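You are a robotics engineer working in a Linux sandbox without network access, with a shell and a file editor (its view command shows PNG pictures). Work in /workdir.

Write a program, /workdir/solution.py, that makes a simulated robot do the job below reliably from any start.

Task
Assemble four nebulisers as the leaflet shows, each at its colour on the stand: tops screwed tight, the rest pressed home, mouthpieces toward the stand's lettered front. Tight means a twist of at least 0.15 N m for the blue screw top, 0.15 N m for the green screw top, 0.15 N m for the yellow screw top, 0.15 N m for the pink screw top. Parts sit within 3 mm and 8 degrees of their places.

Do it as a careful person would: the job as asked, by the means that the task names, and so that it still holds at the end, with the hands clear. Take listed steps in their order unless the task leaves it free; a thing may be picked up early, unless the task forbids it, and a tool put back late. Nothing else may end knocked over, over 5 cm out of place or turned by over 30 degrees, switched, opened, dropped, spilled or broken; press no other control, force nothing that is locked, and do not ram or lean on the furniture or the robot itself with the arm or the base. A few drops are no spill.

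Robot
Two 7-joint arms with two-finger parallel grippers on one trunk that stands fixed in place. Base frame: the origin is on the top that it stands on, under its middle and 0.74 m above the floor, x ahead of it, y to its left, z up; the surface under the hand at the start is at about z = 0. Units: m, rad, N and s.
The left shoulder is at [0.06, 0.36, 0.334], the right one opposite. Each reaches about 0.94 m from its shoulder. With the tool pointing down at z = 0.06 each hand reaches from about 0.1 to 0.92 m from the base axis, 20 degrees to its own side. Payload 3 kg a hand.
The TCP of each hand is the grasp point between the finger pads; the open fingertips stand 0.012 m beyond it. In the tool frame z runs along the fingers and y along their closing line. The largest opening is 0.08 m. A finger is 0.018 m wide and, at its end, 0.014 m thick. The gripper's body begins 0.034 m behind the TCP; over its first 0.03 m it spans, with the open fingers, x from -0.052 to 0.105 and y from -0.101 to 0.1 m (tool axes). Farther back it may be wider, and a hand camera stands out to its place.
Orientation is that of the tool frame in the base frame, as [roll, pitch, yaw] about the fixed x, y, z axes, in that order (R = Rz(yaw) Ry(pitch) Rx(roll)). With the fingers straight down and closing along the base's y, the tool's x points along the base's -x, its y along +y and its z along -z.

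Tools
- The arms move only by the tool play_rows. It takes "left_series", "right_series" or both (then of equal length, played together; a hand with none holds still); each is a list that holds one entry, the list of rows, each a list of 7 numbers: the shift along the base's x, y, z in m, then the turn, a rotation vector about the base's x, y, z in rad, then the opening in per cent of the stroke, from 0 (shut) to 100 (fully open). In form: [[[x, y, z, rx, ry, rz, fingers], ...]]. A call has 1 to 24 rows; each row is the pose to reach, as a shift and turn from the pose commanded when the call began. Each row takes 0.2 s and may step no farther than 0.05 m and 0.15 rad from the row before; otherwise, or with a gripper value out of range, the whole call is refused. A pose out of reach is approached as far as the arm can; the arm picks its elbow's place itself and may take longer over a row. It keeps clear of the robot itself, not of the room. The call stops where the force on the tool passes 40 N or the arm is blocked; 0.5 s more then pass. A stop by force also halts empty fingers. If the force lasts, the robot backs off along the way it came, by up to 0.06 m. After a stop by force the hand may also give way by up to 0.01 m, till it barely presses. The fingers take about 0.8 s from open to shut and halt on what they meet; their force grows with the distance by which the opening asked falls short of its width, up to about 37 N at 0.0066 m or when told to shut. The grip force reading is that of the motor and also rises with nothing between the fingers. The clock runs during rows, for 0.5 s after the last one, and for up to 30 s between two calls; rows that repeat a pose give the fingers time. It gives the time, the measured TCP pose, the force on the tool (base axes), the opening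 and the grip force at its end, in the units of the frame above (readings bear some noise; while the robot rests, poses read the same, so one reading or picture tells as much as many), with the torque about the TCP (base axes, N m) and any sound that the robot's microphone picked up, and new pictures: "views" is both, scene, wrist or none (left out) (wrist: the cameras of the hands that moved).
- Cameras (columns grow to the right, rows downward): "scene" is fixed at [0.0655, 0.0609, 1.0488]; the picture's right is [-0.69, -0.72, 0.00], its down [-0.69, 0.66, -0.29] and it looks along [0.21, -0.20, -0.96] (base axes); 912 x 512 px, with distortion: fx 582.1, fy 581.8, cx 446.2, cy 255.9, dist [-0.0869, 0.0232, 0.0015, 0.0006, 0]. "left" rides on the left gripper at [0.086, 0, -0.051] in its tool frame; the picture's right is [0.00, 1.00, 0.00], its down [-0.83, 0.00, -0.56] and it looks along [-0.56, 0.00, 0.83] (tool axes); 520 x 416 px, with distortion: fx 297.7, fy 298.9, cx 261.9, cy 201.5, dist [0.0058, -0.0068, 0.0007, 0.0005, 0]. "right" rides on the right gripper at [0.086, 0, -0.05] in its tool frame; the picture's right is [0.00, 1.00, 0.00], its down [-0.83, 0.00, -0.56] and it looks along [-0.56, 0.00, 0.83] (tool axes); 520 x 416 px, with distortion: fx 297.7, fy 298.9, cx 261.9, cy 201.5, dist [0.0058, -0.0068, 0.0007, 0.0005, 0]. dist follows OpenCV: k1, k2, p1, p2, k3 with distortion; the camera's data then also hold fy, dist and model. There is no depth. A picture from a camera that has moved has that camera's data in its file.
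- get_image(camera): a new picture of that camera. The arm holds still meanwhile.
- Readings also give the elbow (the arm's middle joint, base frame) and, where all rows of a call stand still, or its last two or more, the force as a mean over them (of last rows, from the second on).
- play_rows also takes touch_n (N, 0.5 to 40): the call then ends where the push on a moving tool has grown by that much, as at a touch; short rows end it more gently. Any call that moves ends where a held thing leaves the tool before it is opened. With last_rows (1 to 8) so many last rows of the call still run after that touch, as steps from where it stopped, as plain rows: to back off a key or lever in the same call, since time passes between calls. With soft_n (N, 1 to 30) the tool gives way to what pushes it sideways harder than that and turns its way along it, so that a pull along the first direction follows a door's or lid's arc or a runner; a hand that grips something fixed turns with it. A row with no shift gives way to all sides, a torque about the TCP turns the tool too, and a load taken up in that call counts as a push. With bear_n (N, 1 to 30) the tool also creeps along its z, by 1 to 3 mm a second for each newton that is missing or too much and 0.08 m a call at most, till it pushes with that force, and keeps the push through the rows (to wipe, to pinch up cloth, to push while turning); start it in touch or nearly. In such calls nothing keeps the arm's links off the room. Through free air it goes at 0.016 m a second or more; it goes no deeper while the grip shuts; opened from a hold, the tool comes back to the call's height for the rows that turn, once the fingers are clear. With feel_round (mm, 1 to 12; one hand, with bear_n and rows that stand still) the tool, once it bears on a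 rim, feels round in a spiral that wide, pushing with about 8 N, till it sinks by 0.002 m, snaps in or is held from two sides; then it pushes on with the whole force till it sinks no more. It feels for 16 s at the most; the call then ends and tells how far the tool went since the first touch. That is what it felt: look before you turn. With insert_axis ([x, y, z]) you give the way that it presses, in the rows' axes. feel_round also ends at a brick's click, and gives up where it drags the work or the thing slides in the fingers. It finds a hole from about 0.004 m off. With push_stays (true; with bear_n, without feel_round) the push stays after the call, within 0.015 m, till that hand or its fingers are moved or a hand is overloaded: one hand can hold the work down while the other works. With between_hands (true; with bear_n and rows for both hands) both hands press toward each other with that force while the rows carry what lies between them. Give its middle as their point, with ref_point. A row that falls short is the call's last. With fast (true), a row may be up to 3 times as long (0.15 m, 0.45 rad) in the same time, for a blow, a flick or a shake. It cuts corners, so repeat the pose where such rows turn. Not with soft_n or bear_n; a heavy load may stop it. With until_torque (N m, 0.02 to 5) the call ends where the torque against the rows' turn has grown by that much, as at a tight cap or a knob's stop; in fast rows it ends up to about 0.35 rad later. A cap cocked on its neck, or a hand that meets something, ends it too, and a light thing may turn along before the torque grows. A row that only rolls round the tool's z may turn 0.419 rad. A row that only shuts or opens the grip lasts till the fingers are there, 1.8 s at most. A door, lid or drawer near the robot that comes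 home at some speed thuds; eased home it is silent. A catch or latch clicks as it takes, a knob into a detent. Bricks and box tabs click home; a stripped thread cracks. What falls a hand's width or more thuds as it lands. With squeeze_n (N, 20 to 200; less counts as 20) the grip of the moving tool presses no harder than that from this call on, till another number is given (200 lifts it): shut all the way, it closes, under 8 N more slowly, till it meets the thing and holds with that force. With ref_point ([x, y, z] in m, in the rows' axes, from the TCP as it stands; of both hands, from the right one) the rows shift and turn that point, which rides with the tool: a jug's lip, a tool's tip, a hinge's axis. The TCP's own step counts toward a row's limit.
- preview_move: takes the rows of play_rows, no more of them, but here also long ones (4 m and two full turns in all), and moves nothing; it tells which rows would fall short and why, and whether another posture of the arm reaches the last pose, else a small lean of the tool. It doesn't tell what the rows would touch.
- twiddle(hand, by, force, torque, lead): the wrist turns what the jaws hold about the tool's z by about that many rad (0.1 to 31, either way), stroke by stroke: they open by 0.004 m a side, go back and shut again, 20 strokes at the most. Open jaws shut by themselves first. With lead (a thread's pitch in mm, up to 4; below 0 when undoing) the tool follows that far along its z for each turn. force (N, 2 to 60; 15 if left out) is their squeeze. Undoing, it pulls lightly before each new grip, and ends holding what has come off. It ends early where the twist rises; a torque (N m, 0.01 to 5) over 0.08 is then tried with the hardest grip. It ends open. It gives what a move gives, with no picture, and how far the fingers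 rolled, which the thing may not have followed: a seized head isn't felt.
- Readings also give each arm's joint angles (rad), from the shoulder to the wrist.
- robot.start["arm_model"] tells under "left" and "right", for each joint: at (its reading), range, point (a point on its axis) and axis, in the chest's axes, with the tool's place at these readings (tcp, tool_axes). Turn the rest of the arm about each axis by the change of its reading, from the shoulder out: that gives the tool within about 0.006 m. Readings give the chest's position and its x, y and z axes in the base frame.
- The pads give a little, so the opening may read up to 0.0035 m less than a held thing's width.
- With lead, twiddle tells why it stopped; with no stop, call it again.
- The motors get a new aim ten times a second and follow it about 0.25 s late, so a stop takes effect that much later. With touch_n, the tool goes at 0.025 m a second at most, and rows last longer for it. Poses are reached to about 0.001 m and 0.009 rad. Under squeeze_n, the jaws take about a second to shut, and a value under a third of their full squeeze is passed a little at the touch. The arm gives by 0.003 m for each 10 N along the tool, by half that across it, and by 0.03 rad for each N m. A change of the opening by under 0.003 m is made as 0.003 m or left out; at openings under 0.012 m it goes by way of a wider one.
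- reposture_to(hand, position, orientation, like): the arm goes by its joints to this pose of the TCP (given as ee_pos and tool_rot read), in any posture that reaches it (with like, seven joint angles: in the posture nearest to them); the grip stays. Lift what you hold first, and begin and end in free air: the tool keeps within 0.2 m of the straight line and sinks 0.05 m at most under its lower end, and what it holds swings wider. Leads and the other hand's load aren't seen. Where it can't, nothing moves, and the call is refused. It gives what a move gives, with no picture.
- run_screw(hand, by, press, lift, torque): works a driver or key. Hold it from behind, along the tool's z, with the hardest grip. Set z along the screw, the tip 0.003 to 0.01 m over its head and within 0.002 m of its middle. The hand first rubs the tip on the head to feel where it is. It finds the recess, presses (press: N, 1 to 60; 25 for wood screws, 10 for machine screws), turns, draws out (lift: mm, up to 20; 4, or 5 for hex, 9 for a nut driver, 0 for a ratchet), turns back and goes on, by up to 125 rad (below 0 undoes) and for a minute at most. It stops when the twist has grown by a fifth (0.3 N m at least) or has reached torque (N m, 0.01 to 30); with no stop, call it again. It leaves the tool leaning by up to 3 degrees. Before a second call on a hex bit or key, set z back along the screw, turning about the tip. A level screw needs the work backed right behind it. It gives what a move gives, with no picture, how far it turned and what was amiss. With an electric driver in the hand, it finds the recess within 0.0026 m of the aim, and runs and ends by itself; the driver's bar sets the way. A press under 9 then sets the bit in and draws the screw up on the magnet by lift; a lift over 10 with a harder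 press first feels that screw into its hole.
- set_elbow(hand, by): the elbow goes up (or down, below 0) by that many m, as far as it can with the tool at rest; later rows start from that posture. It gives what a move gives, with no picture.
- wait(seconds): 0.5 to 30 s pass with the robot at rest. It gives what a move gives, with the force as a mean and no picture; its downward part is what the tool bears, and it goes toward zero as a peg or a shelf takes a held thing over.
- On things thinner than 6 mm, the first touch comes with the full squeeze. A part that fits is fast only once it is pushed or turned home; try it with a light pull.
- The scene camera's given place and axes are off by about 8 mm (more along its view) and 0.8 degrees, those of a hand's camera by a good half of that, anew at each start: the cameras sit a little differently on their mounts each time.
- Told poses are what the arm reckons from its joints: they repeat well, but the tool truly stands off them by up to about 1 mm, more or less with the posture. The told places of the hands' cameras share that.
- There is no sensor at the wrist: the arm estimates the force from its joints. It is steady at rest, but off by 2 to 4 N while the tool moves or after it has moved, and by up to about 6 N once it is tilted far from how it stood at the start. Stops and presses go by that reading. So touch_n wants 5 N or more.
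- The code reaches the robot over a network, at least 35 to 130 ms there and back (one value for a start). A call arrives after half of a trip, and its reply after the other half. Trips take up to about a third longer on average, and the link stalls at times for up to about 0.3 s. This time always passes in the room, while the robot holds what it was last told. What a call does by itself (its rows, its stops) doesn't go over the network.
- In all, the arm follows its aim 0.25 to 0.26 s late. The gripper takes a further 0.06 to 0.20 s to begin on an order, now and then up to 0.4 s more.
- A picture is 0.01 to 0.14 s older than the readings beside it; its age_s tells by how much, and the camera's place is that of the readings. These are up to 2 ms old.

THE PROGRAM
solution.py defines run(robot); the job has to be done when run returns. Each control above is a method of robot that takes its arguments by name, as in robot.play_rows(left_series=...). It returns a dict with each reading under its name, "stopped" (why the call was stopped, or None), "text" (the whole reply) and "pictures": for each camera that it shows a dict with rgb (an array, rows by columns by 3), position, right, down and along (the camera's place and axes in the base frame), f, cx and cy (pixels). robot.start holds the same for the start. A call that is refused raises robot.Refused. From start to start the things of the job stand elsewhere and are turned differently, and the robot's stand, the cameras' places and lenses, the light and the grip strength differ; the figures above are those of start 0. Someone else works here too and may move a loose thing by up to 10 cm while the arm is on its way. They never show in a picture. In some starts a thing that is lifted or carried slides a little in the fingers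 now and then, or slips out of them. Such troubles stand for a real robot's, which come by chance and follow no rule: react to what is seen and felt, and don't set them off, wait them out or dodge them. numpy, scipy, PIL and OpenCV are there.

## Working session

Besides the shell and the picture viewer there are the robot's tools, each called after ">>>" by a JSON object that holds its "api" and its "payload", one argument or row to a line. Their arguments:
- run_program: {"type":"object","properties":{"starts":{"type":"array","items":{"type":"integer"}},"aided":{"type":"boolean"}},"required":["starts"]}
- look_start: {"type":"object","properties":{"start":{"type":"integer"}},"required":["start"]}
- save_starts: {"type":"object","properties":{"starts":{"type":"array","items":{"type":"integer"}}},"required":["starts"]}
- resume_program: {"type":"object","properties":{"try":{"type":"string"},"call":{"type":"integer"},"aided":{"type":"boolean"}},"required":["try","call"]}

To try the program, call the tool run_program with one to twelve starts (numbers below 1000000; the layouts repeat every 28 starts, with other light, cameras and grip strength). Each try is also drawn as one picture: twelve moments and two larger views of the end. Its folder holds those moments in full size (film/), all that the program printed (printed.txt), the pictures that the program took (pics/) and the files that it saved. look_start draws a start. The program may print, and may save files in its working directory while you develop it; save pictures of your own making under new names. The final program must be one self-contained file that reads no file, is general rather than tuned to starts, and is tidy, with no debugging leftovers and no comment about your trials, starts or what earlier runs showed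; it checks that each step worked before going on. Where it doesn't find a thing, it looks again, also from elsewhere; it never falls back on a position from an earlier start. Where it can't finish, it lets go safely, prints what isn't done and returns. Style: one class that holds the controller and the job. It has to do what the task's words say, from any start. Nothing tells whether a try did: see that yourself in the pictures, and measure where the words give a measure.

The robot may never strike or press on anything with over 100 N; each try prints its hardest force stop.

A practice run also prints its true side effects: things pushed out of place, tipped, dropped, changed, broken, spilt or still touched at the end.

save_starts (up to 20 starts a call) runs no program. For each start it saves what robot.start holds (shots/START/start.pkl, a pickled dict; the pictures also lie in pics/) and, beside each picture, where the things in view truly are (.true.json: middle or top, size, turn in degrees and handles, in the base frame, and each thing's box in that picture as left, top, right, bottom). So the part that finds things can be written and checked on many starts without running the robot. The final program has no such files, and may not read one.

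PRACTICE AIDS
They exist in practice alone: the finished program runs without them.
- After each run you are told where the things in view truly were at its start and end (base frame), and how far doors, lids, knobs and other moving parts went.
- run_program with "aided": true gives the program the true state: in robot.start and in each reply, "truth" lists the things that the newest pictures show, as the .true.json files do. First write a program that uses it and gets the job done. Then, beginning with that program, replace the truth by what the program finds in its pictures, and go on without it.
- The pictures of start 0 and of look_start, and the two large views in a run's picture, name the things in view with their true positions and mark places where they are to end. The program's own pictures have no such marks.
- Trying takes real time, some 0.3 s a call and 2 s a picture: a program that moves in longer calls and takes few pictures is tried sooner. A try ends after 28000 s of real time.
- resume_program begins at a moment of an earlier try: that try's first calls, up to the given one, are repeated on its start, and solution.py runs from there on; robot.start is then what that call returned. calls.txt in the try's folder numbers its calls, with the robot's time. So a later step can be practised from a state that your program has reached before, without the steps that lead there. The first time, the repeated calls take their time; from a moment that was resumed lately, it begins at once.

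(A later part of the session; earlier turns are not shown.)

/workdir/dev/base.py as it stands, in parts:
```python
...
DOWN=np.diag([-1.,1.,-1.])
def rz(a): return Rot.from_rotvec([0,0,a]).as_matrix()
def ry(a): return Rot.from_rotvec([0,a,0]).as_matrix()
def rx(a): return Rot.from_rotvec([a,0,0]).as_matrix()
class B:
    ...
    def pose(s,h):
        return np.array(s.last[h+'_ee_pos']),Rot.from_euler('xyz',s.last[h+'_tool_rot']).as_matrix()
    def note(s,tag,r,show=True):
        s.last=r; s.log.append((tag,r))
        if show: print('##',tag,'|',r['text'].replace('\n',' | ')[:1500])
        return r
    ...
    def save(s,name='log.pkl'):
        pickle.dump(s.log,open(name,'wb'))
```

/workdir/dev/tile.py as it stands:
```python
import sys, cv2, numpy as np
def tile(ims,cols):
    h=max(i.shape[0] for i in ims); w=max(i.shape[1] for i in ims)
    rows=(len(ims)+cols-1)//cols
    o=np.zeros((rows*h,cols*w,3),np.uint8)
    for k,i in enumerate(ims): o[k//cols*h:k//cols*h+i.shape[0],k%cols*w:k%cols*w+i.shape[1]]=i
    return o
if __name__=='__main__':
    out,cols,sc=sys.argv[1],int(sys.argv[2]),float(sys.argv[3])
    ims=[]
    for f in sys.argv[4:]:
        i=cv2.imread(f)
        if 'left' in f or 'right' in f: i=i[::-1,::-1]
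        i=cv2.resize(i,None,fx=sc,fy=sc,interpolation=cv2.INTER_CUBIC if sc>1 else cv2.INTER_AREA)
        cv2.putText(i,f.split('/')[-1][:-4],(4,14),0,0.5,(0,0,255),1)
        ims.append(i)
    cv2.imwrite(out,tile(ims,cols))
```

View /workdir/dev/a.png

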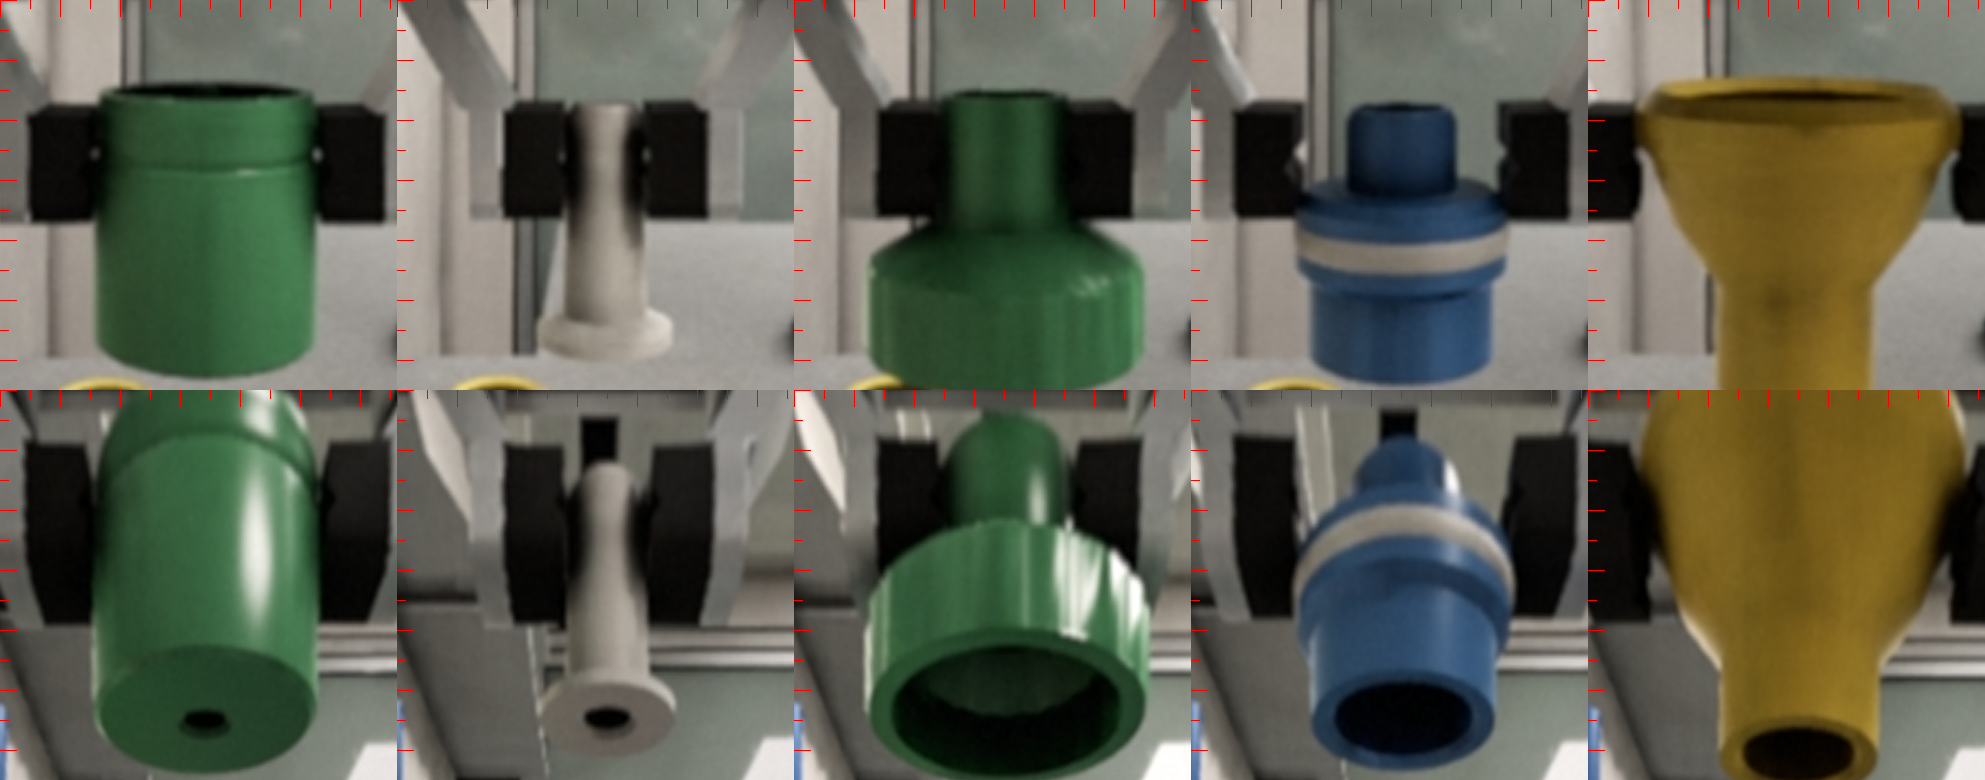

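```bash
cd /workdir; cat > dev/kin0.py <<'E'
import pickle, numpy as np
from scipy.spatial.transform import Rotation as Rot
np.set_printoptions(precision=4,suppress=True,linewidth=200)
for s in (0,1,5):
  st=pickle.load(open(f'shots/{s}/start.pkl','rb'))
  for h in('left','right'):
    m=st['arm_model'][h]
    P=np.array(m['point']); A=np.array(m['axis']); A/=np.linalg.norm(A,axis=1)[:,None]; t=np.array(m['tcp']); T=np.array(m['tool_axes']).T
    for i in range(6,-1,-1):
        R=Rot.from_rotvec(-m['at'][i]*A[i]).as_matrix()
        t=(t-P[i])@R.T+P[i]; T=R@T
        P[i+1:]=(P[i+1:]-P[i])@R.T+P[i]; A[i+1:]=A[i+1:]@R.T
    if s==0: print(h);print(np.hstack([P,A]));print(t,T)
    R=Rot.from_euler('xyz',st[h+'_tool_rot']).as_matrix(); p=st['pictures'][h]
    print(s,h,R.T@(p['position']-st[h+'_ee_pos']),R.T@p['along'],R.T@p['right'])
L=pickle.load(open('runs/005_start1/log.pkl','rb'))
for t,r in L[:22]:
    for h,p in r.get('pictures',{}).items():
        R=Rot.from_euler('xyz',r[h+'_tool_rot']).as_matrix()
        print(t,h,R.T@(p['position']-r[h+'_ee_pos']),R.T@p['along'],R.T@p['right'])
print(L[1][1]['text'])
E
python3 dev/kin0.py
```

```text
left
[[ 0.06    0.36    0.      0.      0.     -1.    ]
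 [ 0.06    0.36    0.      0.0001  1.      0.    ]
 [ 0.06    0.36    0.316  -0.     -0.     -1.    ]
 [ 0.1425  0.36    0.316   0.0001  1.     -0.    ]
 [ 0.06    0.36    0.7     0.      0.     -1.    ]
 [ 0.06    0.36    0.7     0.0001  1.      0.    ]
 [-0.028   0.36    0.807  -0.     -0.     -1.    ]]
[-0.028  0.36   0.907] [[ 1.      0.0001  0.    ]
 [-0.0001  1.      0.    ]
 [-0.     -0.      1.    ]]
0 left [ 0.0879  0.0007 -0.0525] [-0.5616  0.0001  0.8274] [0.0003 1.     0.0001]
right
[[ 0.06   -0.36    0.      0.      0.      1.    ]
 [ 0.06   -0.36    0.      0.      1.      0.    ]
 [ 0.0599 -0.36    0.316  -0.      0.      1.    ]
 [ 0.1425 -0.36    0.316   0.      1.      0.    ]
 [ 0.06   -0.36    0.7    -0.0001 -0.      1.    ]
 [ 0.06   -0.36    0.7    -0.      1.      0.    ]
 [-0.028  -0.36    0.807  -0.      0.      1.    ]]
[-0.028 -0.36   0.907] [[ 1.     -0.0001 -0.    ]
 [ 0.0001  1.      0.    ]
 [ 0.      0.      1.    ]]
0 right [ 0.0856  0.0001 -0.0492] [-0.5638 -0.001   0.826 ] [-0.0006  1.      0.0007]
1 left [ 0.0883  0.0005 -0.052 ] [-0.5637 -0.001   0.826 ] [-0.0019  1.      0.    ]
1 right [ 0.0858  0.     -0.0494] [-0.5634 -0.0012  0.8261] [-0.0017  1.      0.0004]
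5 left [ 0.088   0.0004 -0.0521] [-0.563   0.0017  0.8266] [ 0.0004  1.     -0.0017]
5 right [ 0.0856  0.0003 -0.0495] [-0.562   0.0004  0.8271] [-0.0001  1.     -0.0006]
above cup right [ 0.0857  0.0005 -0.0493] [-0.5623 -0.0022  0.8269] [-0.0025  1.      0.0011]
at cup right [ 0.0858  0.0003 -0.0494] [-0.5621 -0.001   0.827 ] [-0.0013  0.9999  0.0004]
grip cup right [ 0.0858  0.0004 -0.0495] [-0.5622 -0.0012  0.827 ] [-0.0014  0.9999  0.0006]
held cup right [ 0.0855  0.0001 -0.0493] [-0.5619 -0.0018  0.8272] [-0.0017  1.      0.001 ]
side cup left [ 0.088   0.0008 -0.0522] [-0.563  -0.0006  0.8265] [-0.0019  1.     -0.0006]
under cup left [ 0.0883  0.0008 -0.0521] [-0.5625 -0.0036  0.8268] [-0.0029  1.      0.0024]
far left [ 0.0879  0.0006 -0.0521] [-0.5635 -0.0014  0.8262] [-0.002   1.      0.0002]
above cone right [ 0.0856  0.0004 -0.0496] [-0.5614 -0.0011  0.8275] [-0.0011  1.      0.0006]
at cone right [ 0.0858  0.0004 -0.049 ] [-0.562  -0.0021  0.8272] [-0.0017  1.      0.0015]
grip cone right [ 0.0858  0.0004 -0.049 ] [-0.5616 -0.0017  0.8274] [-0.0017  1.      0.001 ]
held cone right [ 0.0855  0.0003 -0.0493] [-0.5614 -0.0025  0.8276] [-0.0016  1.      0.002 ]
side cone left [ 0.0879  0.0005 -0.0525] [-0.5626 -0.0015  0.8268] [-0.0019  1.      0.0005]
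under cone left [ 0.0882  0.0005 -0.0524] [-0.5629 -0.0022  0.8264] [-0.0014  1.0001  0.0017]
time: 6.5
left_ee_pos: [0.3799, 0.1203, 0.2496]
left_tool_rot: [3.138, 1.0, 1.564]
left_contact_force: [-0.2, -2.1, -0.7]
left_torque: [0.0, -0.02, 0.23]
left_grip_width: 0.08
left_finger_force: 0.0
left_joint angles: [0.255, -0.354, 0.105, 2.815, 1.456, 0.953, -2.32]
left_elbow: [0.026, 0.3599, 0.6588]
right_ee_pos: [0.4205, -0.1503, 0.2602]
right_tool_rot: [-3.138, 0.004, -1.574]
right_contact_force: [-0.6, 0.2, 0.1]
right_torque: [0.21, -0.11, -0.21]
right_grip_width: 0.08
right_finger_force: 0.1
right_joint angles: [0.452, -0.298, 0.075, 2.595, 0.031, 0.84, -1.065]
right_elbow: [0.0451, -0.361, 0.66]
chest position: [0.0, 0.0, 0.334]
chest axes: [[1.0, 0.0, 0.0], [0.0, 1.0, 0.0], [0.0, 0.0, 1.0]]
```

```bash
cd /workdir; cat >> dev/base.py <<'E'
def RZ(a):
    a=np.asarray(a,float); c,s,z=np.cos(a),np.sin(a),np.zeros_like(a)
    return np.stack([c,-s,z,s,c,z,z,z,z+1],-1).reshape(a.shape+(3,3))
def RY(a):
    a=np.asarray(a,float); c,s,z=np.cos(a),np.sin(a),np.zeros_like(a)
    return np.stack([c,z,s,z,z+1,z,-s,z,c],-1).reshape(a.shape+(3,3))
SH={'left':np.array([0.06,0.36,0.334]),'right':np.array([0.06,-0.36,0.334])}
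SG={'left':np.array([-1,1,-1,1,-1,1,-1.]),'right':np.ones(7)}
LIM=np.array([[-2.86234,2.86234],[-1.72788,1.72788],[-2.86234,2.86234],[0.10472,3.03687],[-2.86234,2.86234],[-0.57596,3.12414],[-3.64774,2.07694]])
UP=np.array([0.0825,0,0.316]); FO=np.array([-0.0825,0,0.384]); HA=np.array([-0.088,0,0.207])
def fk(h,q):
    q=np.asarray(q)*SG[h]
    R2=RZ(q[...,0])@RY(q[...,1]); R3=R2@RZ(q[...,2]); E=SH[h]+R3@UP
    R4=R3@RY(q[...,3]); W=E+R4@FO; R5=R4@RZ(q[...,4]); R6=R5@RY(q[...,5])
    return dict(R2=R2,R3=R3,E=E,R4=R4,W=W,R5=R5,R6=R6,p=W+R6@HA,R=R6@RZ(q[...,6]))
def ik(h,p,R,n=120):
    q7=np.linspace(LIM[6,0],LIM[6,1],n)*SG[h][6]
    R6=R@RZ(-q7); v=p-R6@HA-SH[h]
    l1,l2=np.linalg.norm(UP),np.linalg.norm(FO)
    c=((v*v).sum(1)-l1**2-l2**2)/(2*l1*l2); ok=np.abs(c)<1
    q7,R6,v,c=q7[ok],R6[ok],v[ok],c[ok]
    q4=np.arccos(c)+np.arctan2(UP[0],UP[2])-np.arctan2(FO[0],FO[2])
    u=RY(-q4)@UP+FO; w=np.einsum('nij,ni->nj',R6,v)
    c=u[:,2]/np.hypot(w[:,0],w[:,2]); ok=np.abs(c)<1
    q7,R6,q4,u,w,c=q7[ok],R6[ok],q4[ok],u[ok],w[ok],c[ok]
    out=[]
    for s6 in(1,-1):
        q6=s6*np.arccos(c)-np.arctan2(w[:,0],w[:,2]); q6=(q6+1.8)%(2*np.pi)-1.8
        t=np.einsum('nij,nj->ni',RY(q6),w); q5=np.arctan2(u[:,1],u[:,0])-np.arctan2(t[:,1],t[:,0]); q5=(q5+np.pi)%(2*np.pi)-np.pi
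        M=R6@RY(-q6)@RZ(-q5)@RY(-q4)
        for s2 in(1,-1):
            q2=s2*np.arccos(np.clip(M[:,2,2],-1,1)); q1=np.arctan2(s2*M[:,1,2],s2*M[:,0,2]); q3=np.arctan2(s2*M[:,2,1],-s2*M[:,2,0])
            out.append(np.stack([q1,q2,q3,q4,q5,q6,q7],1)*SG[h])
    Q=np.vstack(out)
    return Q[((Q>LIM[:,0])&(Q<LIM[:,1])).all(1)]
def best(h,p,R,q0=None):
    Q=ik(h,np.array(p,float),R,400)
    if not len(Q): return None
    m=np.minimum(Q-LIM[:,0],LIM[:,1]-Q)
    c=(np.maximum(0,0.35-m)**2).sum(1)*20-fk(h,Q)['E'][:,2]*4+0.15*(Q[:,[0,2,4]]**2).sum(1)
    if q0 is not None: c+=0.05*((Q-q0)**2).sum(1)
    return Q[np.argmin(c)]
def goto(s,h,p,R,tag='',q=None,pic=False):
    if q is None: q=best(h,p,R,np.array(s.last[h+'_joint angles']))
    if q is None: print(tag,'no ik'); return
    t0=s.last['time']
    try: r=s.r.reposture_to(hand=h,position=list(map(float,p)),orientation=list(map(float,Rot.from_matrix(R).as_euler('xyz'))),like=list(map(float,q)))
    except s.r.Refused as e: print(tag,'REFUSED',e,np.round(q,2)); return
    s.note(tag,r,bool(r['stopped'])); p1,R1=s.pose(h)
    print(tag,h,'dt %.1f'%(r['time']-t0),'err',np.round((p1-p)*1000,1),np.round(Rot.from_matrix(R1@R.T).as_rotvec(),4),'q',np.round(q,2),'dq',np.round(r[h+'_joint angles']-q,2))
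    if pic: s.pic(h,tag)
    return r
def pic(s,h,tag):
    r=s.r.get_image(camera=h); s.log.append((tag,{**s.last,**r})); return r
B.goto=goto; B.pic=pic
E
cat > dev/t.py <<'E'
exec(open('dev/base.py').read())
np.set_printoptions(precision=3,suppress=True,linewidth=200)
L=pickle.load(open('runs/005_start1/log.pkl','rb'))
for t,r in L[1:40:6]:
  for h in('left','right'):
    q=np.array(r[h+'_joint angles']); f=fk(h,q); Q=ik(h,f['p'],f['R'],2000)
    print((f['p']-r[h+'_ee_pos'])*1000,np.abs(Q-q).max(1).min())
for r in (0.1,0.13,0.16,0.19,0.22,0.25,0.28,0.31):
    for z in (0.035,0.12):
        print(r,z,best('right',[0.06+r,-0.36,z],rz(1.57)@DOWN),best('right',[0.06+r,-0.36,z],DOWN))
E
python3 dev/t.py
cat > dev/e3.py <<'E'
def campose(target,dist,az,el,roll=0):
    """tool pose whose camera looks at target from dist, heading az, el from vertical"""
    R=rz(az)@ry(-(el-0.597))@rx(roll)@DOWN
    along=R@np.array([-0.562,0,0.827]); c=np.array(target)-along*dist
    return c-R@np.array([0.086,0,-0.05]),R
def run(robot):
    b=B(robot)
    T=[0.277,0.06,0.02]
    for h in('right','left'):
        sg=1 if h=='right' else -1
        for az,el,d,roll in ((0,0.6,0.25,0),(0,0.3,0.24,0),(0.8,0.6,0.25,0),(1.57,0.6,0.25,0),(2.4,0.5,0.25,0),(3.1,0.6,0.25,0),(3.1,0.2,0.22,0),(3.1,0.85,0.25,0),(1.57,0.6,0.32,0.3),(0.3,0.6,0.17,0),(-0.8,0.6,0.22,0),(-1.3,0.7,0.25,0),(0,0.6,0.36,-0.2)):
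            p,R=campose(T,d,az*sg,el,roll)
            b.goto(h,p,R,tag='cal',pic=True)
        if h=='right':
            p,R=campose([0.03,0,0.08],0.28,2.6,0.9); b.goto(h,p,R,tag='pole',pic=True)
            p,R=campose([0.03,0,0.08],0.3,3.1,0.6); b.goto(h,p,R,tag='pole',pic=True)
            b.goto(h,[0.42,-0.4,0.28],DOWN)
    r=robot.preview_move(left_series=[[[-0.1,0.1,-0.1,0,0,0,100],[-0.15,0.25,-0.2,0,0,0,100]]]); print({k:v for k,v in r.items() if k!='pictures'})
    r=robot.get_image(camera='left'); print({k:v for k,v in r.items() if k!='pictures'})
    b.save()
E
cat dev/base.py dev/e3.py > solution.py
```

```text
[ 0.461 -0.06   0.56 ] 0.02760832431409388
[-0.137 -0.056 -0.145] 0.0012698024054801915
[ 0.103 -0.172 -0.512] 0.268165115619732
[ 0.153 -0.365 -0.253] 0.007846389850161867
[-0.027 -0.201  0.345] 0.0024018844988968058
[-0.312  0.441  0.077] 0.00357726928688604
[-0.288  0.687 -0.696] 0.25814981011868854
[ 0.086 -0.644 -0.711] 0.007489348085360725
[ 0.15   0.403 -0.07 ] 0.02960831262459876
[-0.067  0.022 -0.185] 0.006044268318280865
[-0.545 -0.05  -0.929] 0.19602064712073974
[ 0.523 -0.493  0.219] 0.003218037628621495
[-0.256  0.065 -0.24 ] 0.028311207145493983
[-0.037 -0.874 -0.178] 0.000868201891408793
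0.1 0.035 None None
0.1 0.12 None None
0.13 0.035 [-0.622  0.182  0.227  3.029 -2.581  0.077  0.613] [ 0.621  0.182 -0.226  3.029  2.581  0.077 -2.184]
0.13 0.12 [-0.575 -0.26   0.407  3.036 -2.848 -0.359  1.116] [ 0.574 -0.26  -0.406  3.036  2.848 -0.359 -2.686]
0.16 0.035 [-0.332  0.206  0.02   2.942 -2.553  0.007  0.671] [ 0.331  0.206 -0.02   2.942  2.554  0.007 -2.242]
0.16 0.12 [-1.087 -0.274  0.844  2.979 -2.596 -0.401  0.8  ] [ 1.086 -0.274 -0.843  2.979  2.597 -0.401 -2.371]
0.19 0.035 [-0.115  0.241 -0.143  2.855 -2.523 -0.059  0.7  ] [ 0.115  0.241  0.143  2.855  2.524 -0.059 -2.27 ]
0.19 0.12 [-1.339 -0.241  1.127  2.886 -2.582 -0.419  0.829] [ 1.346 -0.246 -1.13   2.888  2.572 -0.421 -2.385]
0.22 0.035 [ 0.048  0.282 -0.283  2.776 -2.447 -0.122  0.657] [-0.048  0.282  0.283  2.776  2.448 -0.122 -2.227]
0.22 0.12 [-1.63  -0.24   1.437  2.793 -2.563 -0.446  0.843] [ 1.63  -0.24  -1.437  2.793  2.564 -0.446 -2.414]
0.25 0.035 [ 0.267  0.329 -0.525  2.746 -2.151 -0.195  0.355] [-0.267  0.329  0.525  2.746  2.152 -0.195 -1.926]
0.25 0.12 [ 1.25   0.258 -1.426  2.696 -2.56  -0.477  0.872] [-1.25   0.257  1.426  2.696  2.561 -0.477 -2.443]
0.28 0.035 [ 0.421  0.411 -0.643  2.646 -2.144 -0.289  0.413] [-0.421  0.411  0.643  2.646  2.144 -0.289 -1.983]
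0.28 0.12 [-0.934 -0.638  1.287  3.007  1.125  0.686 -2.299] [ 0.933 -0.636 -1.286  3.007 -1.124  0.685  0.728]
0.31 0.035 [ 0.732  0.272 -0.449  2.843  1.144  0.128 -2.414] [-0.73   0.271  0.447  2.843 -1.143  0.128  0.843]
0.31 0.12 [ 1.035 -0.496 -1.306  2.932 -0.985  0.584 -0.907] [-1.036 -0.497  1.307  2.932  0.986  0.585 -0.663]
```

>>> {"api": "run_program", "payload": {
  "starts": [1]
}}

```text
start 1: the program ran to its end; ended at 65 s after 56 calls; force stops 0; side effects: none; picture: runs/006_start1/film.png
truly, at the start (base frame, m): nebuliser stand middle [0.277, 0.06, 0.017], turned -88.0 degrees; jet cone middle [0.193, -0.297, 0.019], turned -142.0 degrees; jet cone middle [0.28, 0.455, 0.023], turned -90.0 degrees; jet cone middle [0.355, -0.355, 0.023], turned -90.0 degrees; jet cone middle [0.355, 0.335, 0.023], turned -90.0 degrees; blue nebuliser cup middle [0.355, 0.395, 0.025], turned -90.0 degrees; blue screw top middle [0.43, 0.395, 0.024], turned -90.0 degrees; blue valve chamber middle [0.43, -0.175, 0.024], turned -90.0 degrees; blue mouthpiece middle [0.273, 0.335, 0.03], turned -90.0 degrees; green nebuliser cup middle [0.355, -0.235, 0.025], turned -90.0 degrees; green screw top middle [0.43, -0.295, 0.024], turned -90.0 degrees; green valve chamber middle [0.355, 0.275, 0.024], turned -90.0 degrees; green mouthpiece middle [0.268, -0.174, 0.017], turned 43.0 degrees; yellow nebuliser cup middle [0.43, 0.335, 0.025], turned -90.0 degrees; yellow screw top middle [0.28, 0.395, 0.024], turned -90.0 degrees; yellow valve chamber middle [0.355, -0.175, 0.024], turned -90.0 degrees
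truly, at the end (base frame, m): nebuliser stand middle [0.277, 0.06, 0.017], turned -88.0 degrees; jet cone middle [0.193, -0.297, 0.019], turned -142.0 degrees; jet cone middle [0.28, 0.455, 0.023], turned -90.0 degrees; jet cone middle [0.355, -0.355, 0.023], turned -90.0 degrees; jet cone middle [0.355, 0.335, 0.023], turned -90.0 degrees; blue nebuliser cup middle [0.355, 0.395, 0.025], turned -90.0 degrees; blue screw top middle [0.43, 0.395, 0.024], turned -90.0 degrees; blue valve chamber middle [0.43, -0.175, 0.024], turned -90.0 degrees; blue mouthpiece middle [0.273, 0.335, 0.03], turned -90.0 degrees; green nebuliser cup middle [0.355, -0.235, 0.025], turned -90.0 degrees; green screw top middle [0.43, -0.295, 0.024], turned -90.0 degrees; green valve chamber middle [0.355, 0.275, 0.024], turned -90.0 degrees; green mouthpiece middle [0.268, -0.174, 0.017], turned 43.0 degrees; yellow nebuliser cup middle [0.43, 0.335, 0.025], turned -90.0 degrees; yellow screw top middle [0.28, 0.395, 0.024], turned -90.0 degrees; yellow valve chamber middle [0.355, -0.175, 0.024], turned -90.0 degrees
1  2.72  0.33  0.97 -1.94] dq [ 0.02  0.01 -0.02  0.   -0.01 -0.    0.01]
 right dt 3.2 err [ 0.1  0.2 -0.1] [0.0016 0.003  0.0004] q [-0.13 -0.51  0.02  2.72  0.01  0.93 -0.12] dq [-0.  0.  0. -0.  0.  0. -0.]
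cal left dt 2.1 err [-0.   0.3 -0.2] [-0.0016 -0.002   0.0016] q [ 0.34 -0.47  0.86  2.87  0.58  0.67  0.67] dq [ 0. -0. -0.  0.  0. -0.  0.]
cal left dt 1.5 err [-0.   0.4 -0.4] [-0.0034 -0.002  -0.0005] q [ 0.42 -0.17  0.46  2.67  0.4   0.86  0.57] dq [-0.   -0.    0.    0.    0.   -0.   -0.01]
cal left dt 2.1 err [ 0.1 -0.  -0.3] [-0.0017 -0.0025  0.0024] q [ 0.2  -0.62  0.94  2.93  0.75  0.76 -0.35] dq [-0.01 -0.    0.01  0.    0.01 -0.   -0.01]
cal left dt 1.9 err [-0.1  0.2  0.3] [-0.002  -0.0016 -0.0006] q [ 0.09 -0.55  0.9   2.9   0.67  0.71 -1.19] dq [ 0.04  0.02 -0.05  0.01 -0.04 -0.02  0.03]
cal left dt 1.6 err [-0.3 -0.3  0.1] [-0.0032  0.0011 -0.0027] q [ 0.39 -0.3   0.51  2.81  0.09  0.6  -1.58] dq [ 0.02  0.   -0.02  0.   -0.01 -0.    0.  ]
cal left dt 1.9 err [ 0.6 -0.4 -0.2] [0.0015 0.0021 0.0004] q [ 0.5  -0.16  0.35  2.7   0.1   0.59 -2.34] dq [ 0.01  0.   -0.02 -0.   -0.01  0.    0.01]
cal left dt 2.3 err [-0.3 -0.2  0.4] [ 0.0016 -0.0019  0.004 ] q [ 0.85 -0.23  0.15  2.89 -0.88  0.4  -1.29] dq [-0.01 -0.    0.02 -0.    0.01  0.01 -0.  ]
cal left dt 2.5 err [ 0.2 -0.2 -0.2] [-0.0015 -0.0001  0.0018] q [ 0.4   0.04  0.31  2.5   0.22  0.8  -2.56] dq [ 0.14 -0.   -0.14  0.    0.01 -0.   -0.01]
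cal no ik
cal left dt 5.1 err [ 0.5 -0.3 -0.2] [ 0.0018  0.0005 -0.0016] q [ 0.55 -0.04  0.43  2.85  0.05  0.33  0.63] dq [ 0.08  0.01 -0.09 -0.   -0.01  0.    0.01]
cal left dt 2.3 err [-0.5 -0.5  0.7] [-0.0025 -0.0026 -0.0004] q [ 0.52 -0.17  0.57  2.79  0.18  0.5   1.72] dq [-0.01 -0.    0.01  0.    0.   -0.   -0.  ]
cal left dt 2.3 err [ 0.2  0.4 -0.3] [-0.0004 -0.0015  0.0024] q [-0.37 -0.75  1.52  2.55  0.87  0.96  1.78] dq [ 0.    0.02 -0.    0.   -0.02 -0.02  0.01]
cal left dt 2.6 err [-0.7  0.5 -0. ] [-0.0006 -0.002  -0.0056] q [ 0.37 -1.38  0.85  3.03  1.02  1.37  0.43] dq [ 0.01 -0.   -0.    0.   -0.   -0.   -0.  ]
{'stopped': None, 'text': 'left hand would fall short: row 1, 2 (row 1: joint 2, 4 at its end (1 is at the shoulder); short by 0.161 m and 0.0 rad; no clear posture reaches the last pose from here)', 'left hand would fall short': 'row 1, 2 (row 1: joint 2, 4 at its end (1 is at the shoulder); short by 0.161 m and 0.0 rad; no clear posture reaches the last pose from here)'}
{'stopped': None, 'text': 'taken', 'taken': ''}
```

```bash
cd /workdir; head -16 runs/006_start1/printed.txt | cut -c1-220; P=runs/006_start1/pics; python3 dev/tile.py dev/a.png 5 0.7 $(ls $P/*right.png | tail -n +2)
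```

```text
cal right dt 1.9 err [-0.3 -0.6 -0.1] [0.0016 0.001  0.0004] q [ 0.61 -0.03  0.59  2.56  0.02  0.61  1.19] dq [ 0.18 -0.   -0.18  0.   -0.01 -0.    0.  ]
cal right dt 1.3 err [-0.6  0.4 -0.2] [-0.0004 -0.      0.0037] q [0.58 0.11 0.45 2.37 0.28 0.85 0.83] dq [-0.01  0.    0.01 -0.   -0.   -0.    0.  ]
cal right dt 1.6 err [-0.1  0.4 -0.2] [-0.0011 -0.004  -0.0004] q [ 0.61 -0.12  0.54  2.65  0.11  0.59  0.25] dq [ 0.02  0.   -0.01  0.   -0.01 -0.    0.01]
cal right dt 2.0 err [-0.4  0.3 -0.2] [ 0.002  -0.0036  0.0026] q [ 0.61 -0.1   0.43  2.64  0.08  0.59 -0.59] dq [ 0.02  0.   -0.02  0.   -0.01 -0.01  0.01]
cal right dt 1.7 err [-0.4  0.3  0. ] [-0.0039 -0.0019 -0.0016] q [ 0.43  0.01  0.6   2.49 -0.17  0.67 -1.24] dq [ 0.2 -0.  -0.2 -0.  -0.   0.   0. ]
cal right dt 1.9 err [ 0.1 -0.3 -0.4] [-0.0035  0.0012 -0.0024] q [ 0.55  0.11  0.44  2.39 -0.07  0.65 -2.06] dq [ 0.02  0.   -0.02 -0.    0.    0.   -0.  ]
cal right dt 1.9 err [0.2 0.2 0.3] [-0.0014  0.0011  0.003 ] q [ 0.61  0.07  0.56  2.54 -0.84  0.56 -1.21] dq [ 0.15 -0.01 -0.15  0.    0.02 -0.01 -0.02]
cal right dt 2.3 err [-0.2  0.  -0.3] [-0.0005 -0.003  -0.0003] q [ 0.43  0.27  0.46  2.22  0.11  0.84 -2.3 ] dq [-0.01  0.    0.01  0.   -0.01 -0.    0.01]
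cal right dt 2.6 err [-0.4 -0.7 -0.5] [-0.001   0.0006 -0.0044] q [ 0.31 -0.09  0.48  2.43  0.3   1.03 -0.98] dq [ 0.09  0.   -0.09  0.   -0.01 -0.    0.01]
cal right dt 3.4 err [ 0.4 -0.1  0.2] [0.0045 0.0045 0.0026] q [ 0.68  0.2   0.4   2.51 -0.19  0.45  0.94] dq [-0.03  0.    0.03 -0.   -0.   -0.   -0.  ]
cal right dt 2.8 err [-0.4  0.1 -0.1] [-0.0039  0.0012  0.0004] q [ 1.94  0.17 -0.75  2.44  0.21  0.58  1.82] dq [-0.04 -0.    0.04 -0.   -0.02  0.    0.01]
cal REFUSED it found no way there; nothing moved [-0.62 -1.07  1.67  2.15  1.08  1.25  1.8 ]
cal right dt 3.4 err [-0.3 -0.2  0.3] [ 0.0024 -0.002  -0.0036] q [ 0.49 -0.02  0.88  2.24 -0.03  1.11  1.39] dq [ 0.37  0.   -0.37  0.   -0.01 -0.    0.01]
pole right dt 5.4 err [ 0.   0.  -0.3] [0.0008 0.0007 0.0005] q [ 0.59 -0.78  0.65  2.93  0.89  1.07 -2.03] dq [ 0.04  0.02 -0.04  0.   -0.03 -0.03  0.02]
pole right dt 1.6 err [-0.5 -0.2  0.1] [-0.0014  0.0041 -0.0024] q [ 0.92 -0.58  0.51  2.72  0.33  0.97 -1.94] dq [ 0.02  0.01 -0.02  0.   -0.01 -0.    0.01]
 right dt 3.2 err [ 0.1  0.2 -0.1] [0.0016 0.003  0.0004] q [-0.13 -0.51  0.02  2.72  0.01  0.93 -0.12] dq [-0.  0.  0. -0.  0.  0. -0.]
```

View /workdir/dev/a.png

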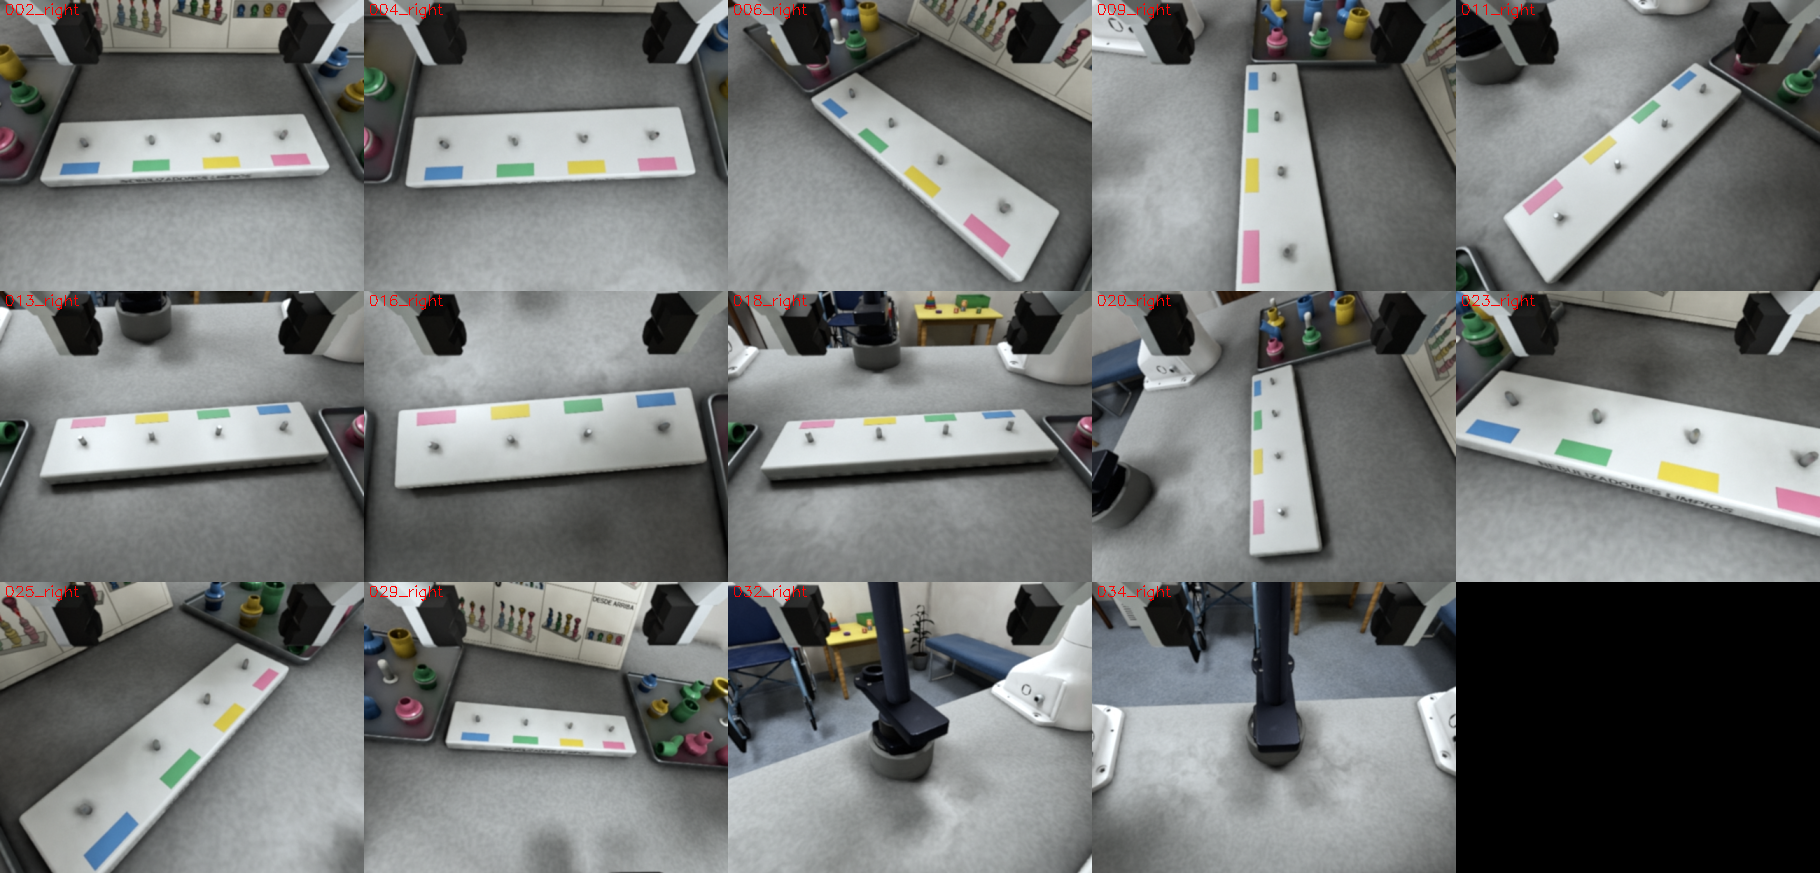

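```bash
cd /workdir; cat > dev/ba0.py <<'E'
exec(open('dev/base.py').read())
import cv2
from scipy.optimize import least_squares
from scipy.ndimage import map_coordinates
np.set_printoptions(precision=3,suppress=True,linewidth=200)
L=pickle.load(open('runs/006_start1/log.pkl','rb'))
def camR(p): 
    M=np.stack([p['right'],p['down'],p['along']],1); u,_,v=np.linalg.svd(M); return u@v
def proj(p,C,R,X,k=(0,0,0)):
    d=(X-C)@R; x=d[...,0]/d[...,2]; y=d[...,1]/d[...,2]; k1,k2,p1,p2,_=p['dist']; r=x*x+y*y; g=1+k1*r+k2*r*r
    xd=x*g+2*p1*x*y+p2*(r+2*x*x); yd=y*g+p1*(r+2*y*y)+2*p2*x*y
    return np.stack([p['f']*(1+k[0])*xd+p['cx']+k[1],p['fy']*(1+k[0])*yd+p['cy']+k[2]],-1)
def model(x):
    sx,sy,sz,yaw,sp,w,hh=x[:7]
    t=np.linspace(-0.8,0.8,9); t2=np.linspace(-0.55,0.55,3)
    P=[];N=[]
    for i in range(4):
        c=np.array([(i-1.5)*sp,-0.03])
        for s in(1,-1):
            P+= [c+[a*w/2,s*hh/2] for a in t]; N+=[[1,0]]*9
            P+= [c+[s*w/2,a*hh/2] for a in t2]; N+=[[0,1]]*3
    P=np.array(P);N=np.array(N,float); R2=rz(yaw)[:2,:2]
    return np.c_[P@R2.T+[sx,sy],np.full(len(P),sz)],np.c_[N@R2.T,np.zeros(len(P))]
def cam(p,x):
    R=camR(p); return p['position']+R@x[7:10],R@Rot.from_rotvec(x[10:13]).as_matrix()
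for h in('right','left'):
  for free in (0,1):
    V=[r['pictures'][h] for t,r in L if t=='cal' and h in r.get('pictures',{})]
    x=np.r_[0.277,0.06,0.02,np.radians(-88),0.075,0.04,0.014,np.zeros(6),0,0,0,0]
    for it,rng in enumerate((12,8,5,3,3,3)):
        obs=[]
        for p in V:
            im=p['rgb'].astype(np.float32); ch=(im.max(2)-im.min(2))
            C,R=cam(p,x); X,T=model(x); uv=proj(p,C,R,X,x[14:17]); t=proj(p,C,R,X+T*1e-4,x[14:17])-uv; t/=np.linalg.norm(t,axis=1)[:,None]; n=t[:,::-1]*[1,-1]
            cen=np.repeat(uv.reshape(4,-1,2).mean(1),24,0); n*=np.sign(((uv-cen)*n).sum(1))[:,None]
            s=np.arange(-rng,rng+.01,0.25); S=uv[:,None]+n[:,None]*s[:,None]
            v=map_coordinates(cv2.GaussianBlur(ch,(0,0),0.7),[S[...,1],S[...,0]],order=1,cval=np.nan)
            g=v[:,:-4]-v[:,4:]; ok=np.isfinite(g).all(1); g=np.nan_to_num(g); 
            w=np.maximum(0,g-0.5*g.max(1)[:,None]); d=(w*s[2:-2]).sum(1)/(w.sum(1)+1e-9); ok&=(g.max(1)>6)&(uv[:,1]<310)
            obs.append((ok,uv+n*d[:,None],n))
        def res(x,split=False):
            X,T=model(x); o=[]
            for p,(ok,e,n) in zip(V,obs):
                C,R=cam(p,x); o.append((((proj(p,C,R,X,x[14:17])-e)*n).sum(1)+x[13])[ok])
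            if split: return o
            return np.r_[np.concatenate(o),x[14:17]*(0.01 if free else 1e4),(x[4]-0.075)*1e5*(it<2 or free),(x[5:7]-[0.04,0.014])*1e5*(it<2),x[13]*100*(it<2)]
        x=least_squares(res,x,loss='soft_l1',f_scale=0.3,x_scale='jac').x
    print(h,'stand',x[:3]*1000,np.degrees(x[3]),x[4:7]*1000,'cam',x[7:10]*1000,np.degrees(x[10:13]),'bias',x[13],'intr',x[14:17])
    print('  rms',np.array([np.sqrt(np.mean(o**2)) for o in res(x,True)]))
    if not free: pickle.dump(x,open(f'dev/cal_{h}.pkl','wb'))
    # per view stand position
    for p,(ok,e,n) in zip(V,obs):
        def r1(d):
            y=x.copy(); y[:3]+=d; X,T=model(y); C,R=cam(p,y); return (((proj(p,C,R,X,x[14:17])-e)*n).sum(1)+x[13])[ok]
        o=least_squares(r1,np.zeros(3),loss='soft_l1',f_scale=0.3,x_scale='jac')
        if not free: print('    ',o.x*1000,np.sqrt(np.mean(o.fun**2)).round(3))
E
python3 dev/ba0.py
```

```text
right stand [279.617  59.659  22.1  ] -87.47731472399092 [75.827 39.887 13.92 ] cam [ 3.838 -3.919  6.848] [0.496 0.321 0.03 ] bias -0.32491351309120975 intr [-0. -0.  0.]
  rms [0.284 0.123 0.105 0.159 0.199 0.15  0.242 0.214 0.152 0.167 0.221 0.177]
     [ 0.02  -0.137  0.358] 0.115
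     [0.01  0.131 0.076] 0.079
     [ 0.001 -0.036 -0.147] 0.059
     [-0.083  0.07   0.048] 0.111
     [-0.24   0.068 -0.188] 0.139
     [-0.158  0.026 -0.216] 0.137
     [ 0.117 -0.21   0.04 ] 0.165
     [-0.121  0.238 -0.185] 0.142
     [-0.066  0.005 -0.333] 0.117
     [ 0.022  0.06  -0.024] 0.156
     [-0.217  0.034  0.209] 0.063
     [-0.259 -0.103  0.653] 0.088
right stand [279.902  59.664  22.055] -87.57647898135447 [75.    39.426 13.755] cam [ 3.825 -3.878  6.941] [0.007 0.167 0.124] bias -0.31456188993352313 intr [ 0.011 -0.814  2.58 ]
  rms [0.282 0.114 0.111 0.172 0.198 0.147 0.198 0.225 0.159 0.127 0.204 0.154]
left stand [279.359  59.886  21.848] -87.66243882129562 [75.393 39.587 13.743] cam [0.914 0.561 6.318] [-0.542  0.143  0.044] bias -0.3525323784046602 intr [ 0. -0. -0.]
  rms [0.262 0.301 0.211 0.19  0.258 0.258 0.354 0.257 0.189 0.21  0.291 0.25 ]
     [-0.069 -0.136  0.341] 0.206
     [-0.243  0.07   0.123] 0.162
     [-0.058  0.181  0.3  ] 0.178
     [-0.015 -0.117 -0.226] 0.181
     [-0.176  0.193 -0.205] 0.204
     [-0.08  -0.223 -0.162] 0.219
     [-0.236 -0.319 -0.325] 0.222
     [-0.215  0.179 -0.335] 0.173
     [ 0.019 -0.032 -0.032] 0.188
     [-0.089  0.018  0.042] 0.19
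     [ 0.185  0.259 -0.344] 0.206
     [-0.382  0.076  0.945] 0.179
left stand [279.51   59.875  21.791] -87.70386159049717 [75.    39.395 13.683] cam [0.89  0.519 6.339] [-0.751  0.06   0.081] bias -0.3587982926086687 intr [ 0.005 -0.479  1.091]
  rms [0.266 0.307 0.211 0.195 0.257 0.251 0.321 0.257 0.199 0.215 0.287 0.247]
```

```bash
cd /workdir; sed -i 's/if not free: pickle.dump/if free: pickle.dump/' dev/ba0.py; cat >> dev/ba0.py <<'E'
import sys; sys.path.insert(0,'dev')
from tile import tile
x=pickle.load(open('dev/cal_right.pkl','rb'))
V=[r['pictures']['right'] for t,r in L if t=='cal' and 'right' in r.get('pictures',{})]
o=[]
for p in [V[i] for i in (0,1,3,5,7,9)]:
  for z in(0,0.0125):
    a,b=np.meshgrid(np.arange(-0.015,0.015,1e-4),np.arange(0.015,-0.015,-1e-4))
    X=np.stack([a+0.0375,b,a*0+z],-1)@rz(x[3]).T+x[:3]
    C,R=cam(p,x); uv=proj(p,C,R,X,x[14:17]).astype(np.float32)
    im=cv2.remap(np.ascontiguousarray(p['rgb'][:,:,::-1]),uv[...,0],uv[...,1],cv2.INTER_CUBIC)
    cv2.circle(im,(150,150),30,(0,0,255)); o.append(im)
cv2.imwrite('dev/a.png',tile(o[::2]+o[1::2],6))
p=V[1]; a,b=np.meshgrid(np.arange(-0.17,0.17,2e-4),np.arange(0.06,-0.06,-2e-4)); X=np.stack([a,b,a*0],-1)@rz(x[3]).T+x[:3]
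C,R=cam(p,x); uv=proj(p,C,R,X,x[14:17]).astype(np.float32); im=cv2.remap(np.ascontiguousarray(p['rgb'][:,:,::-1]),uv[...,0],uv[...,1],cv2.INTER_CUBIC)
cv2.rectangle(im,(75,100),(1625,500),(0,0,255))
cv2.imwrite('dev/a.png',np.vstack([tile(o[::2]+o[1::2],6)[:,:1700],im[:,:1700]]))
E
python3 dev/ba0.py >/dev/null
```

```text
(no output)
```

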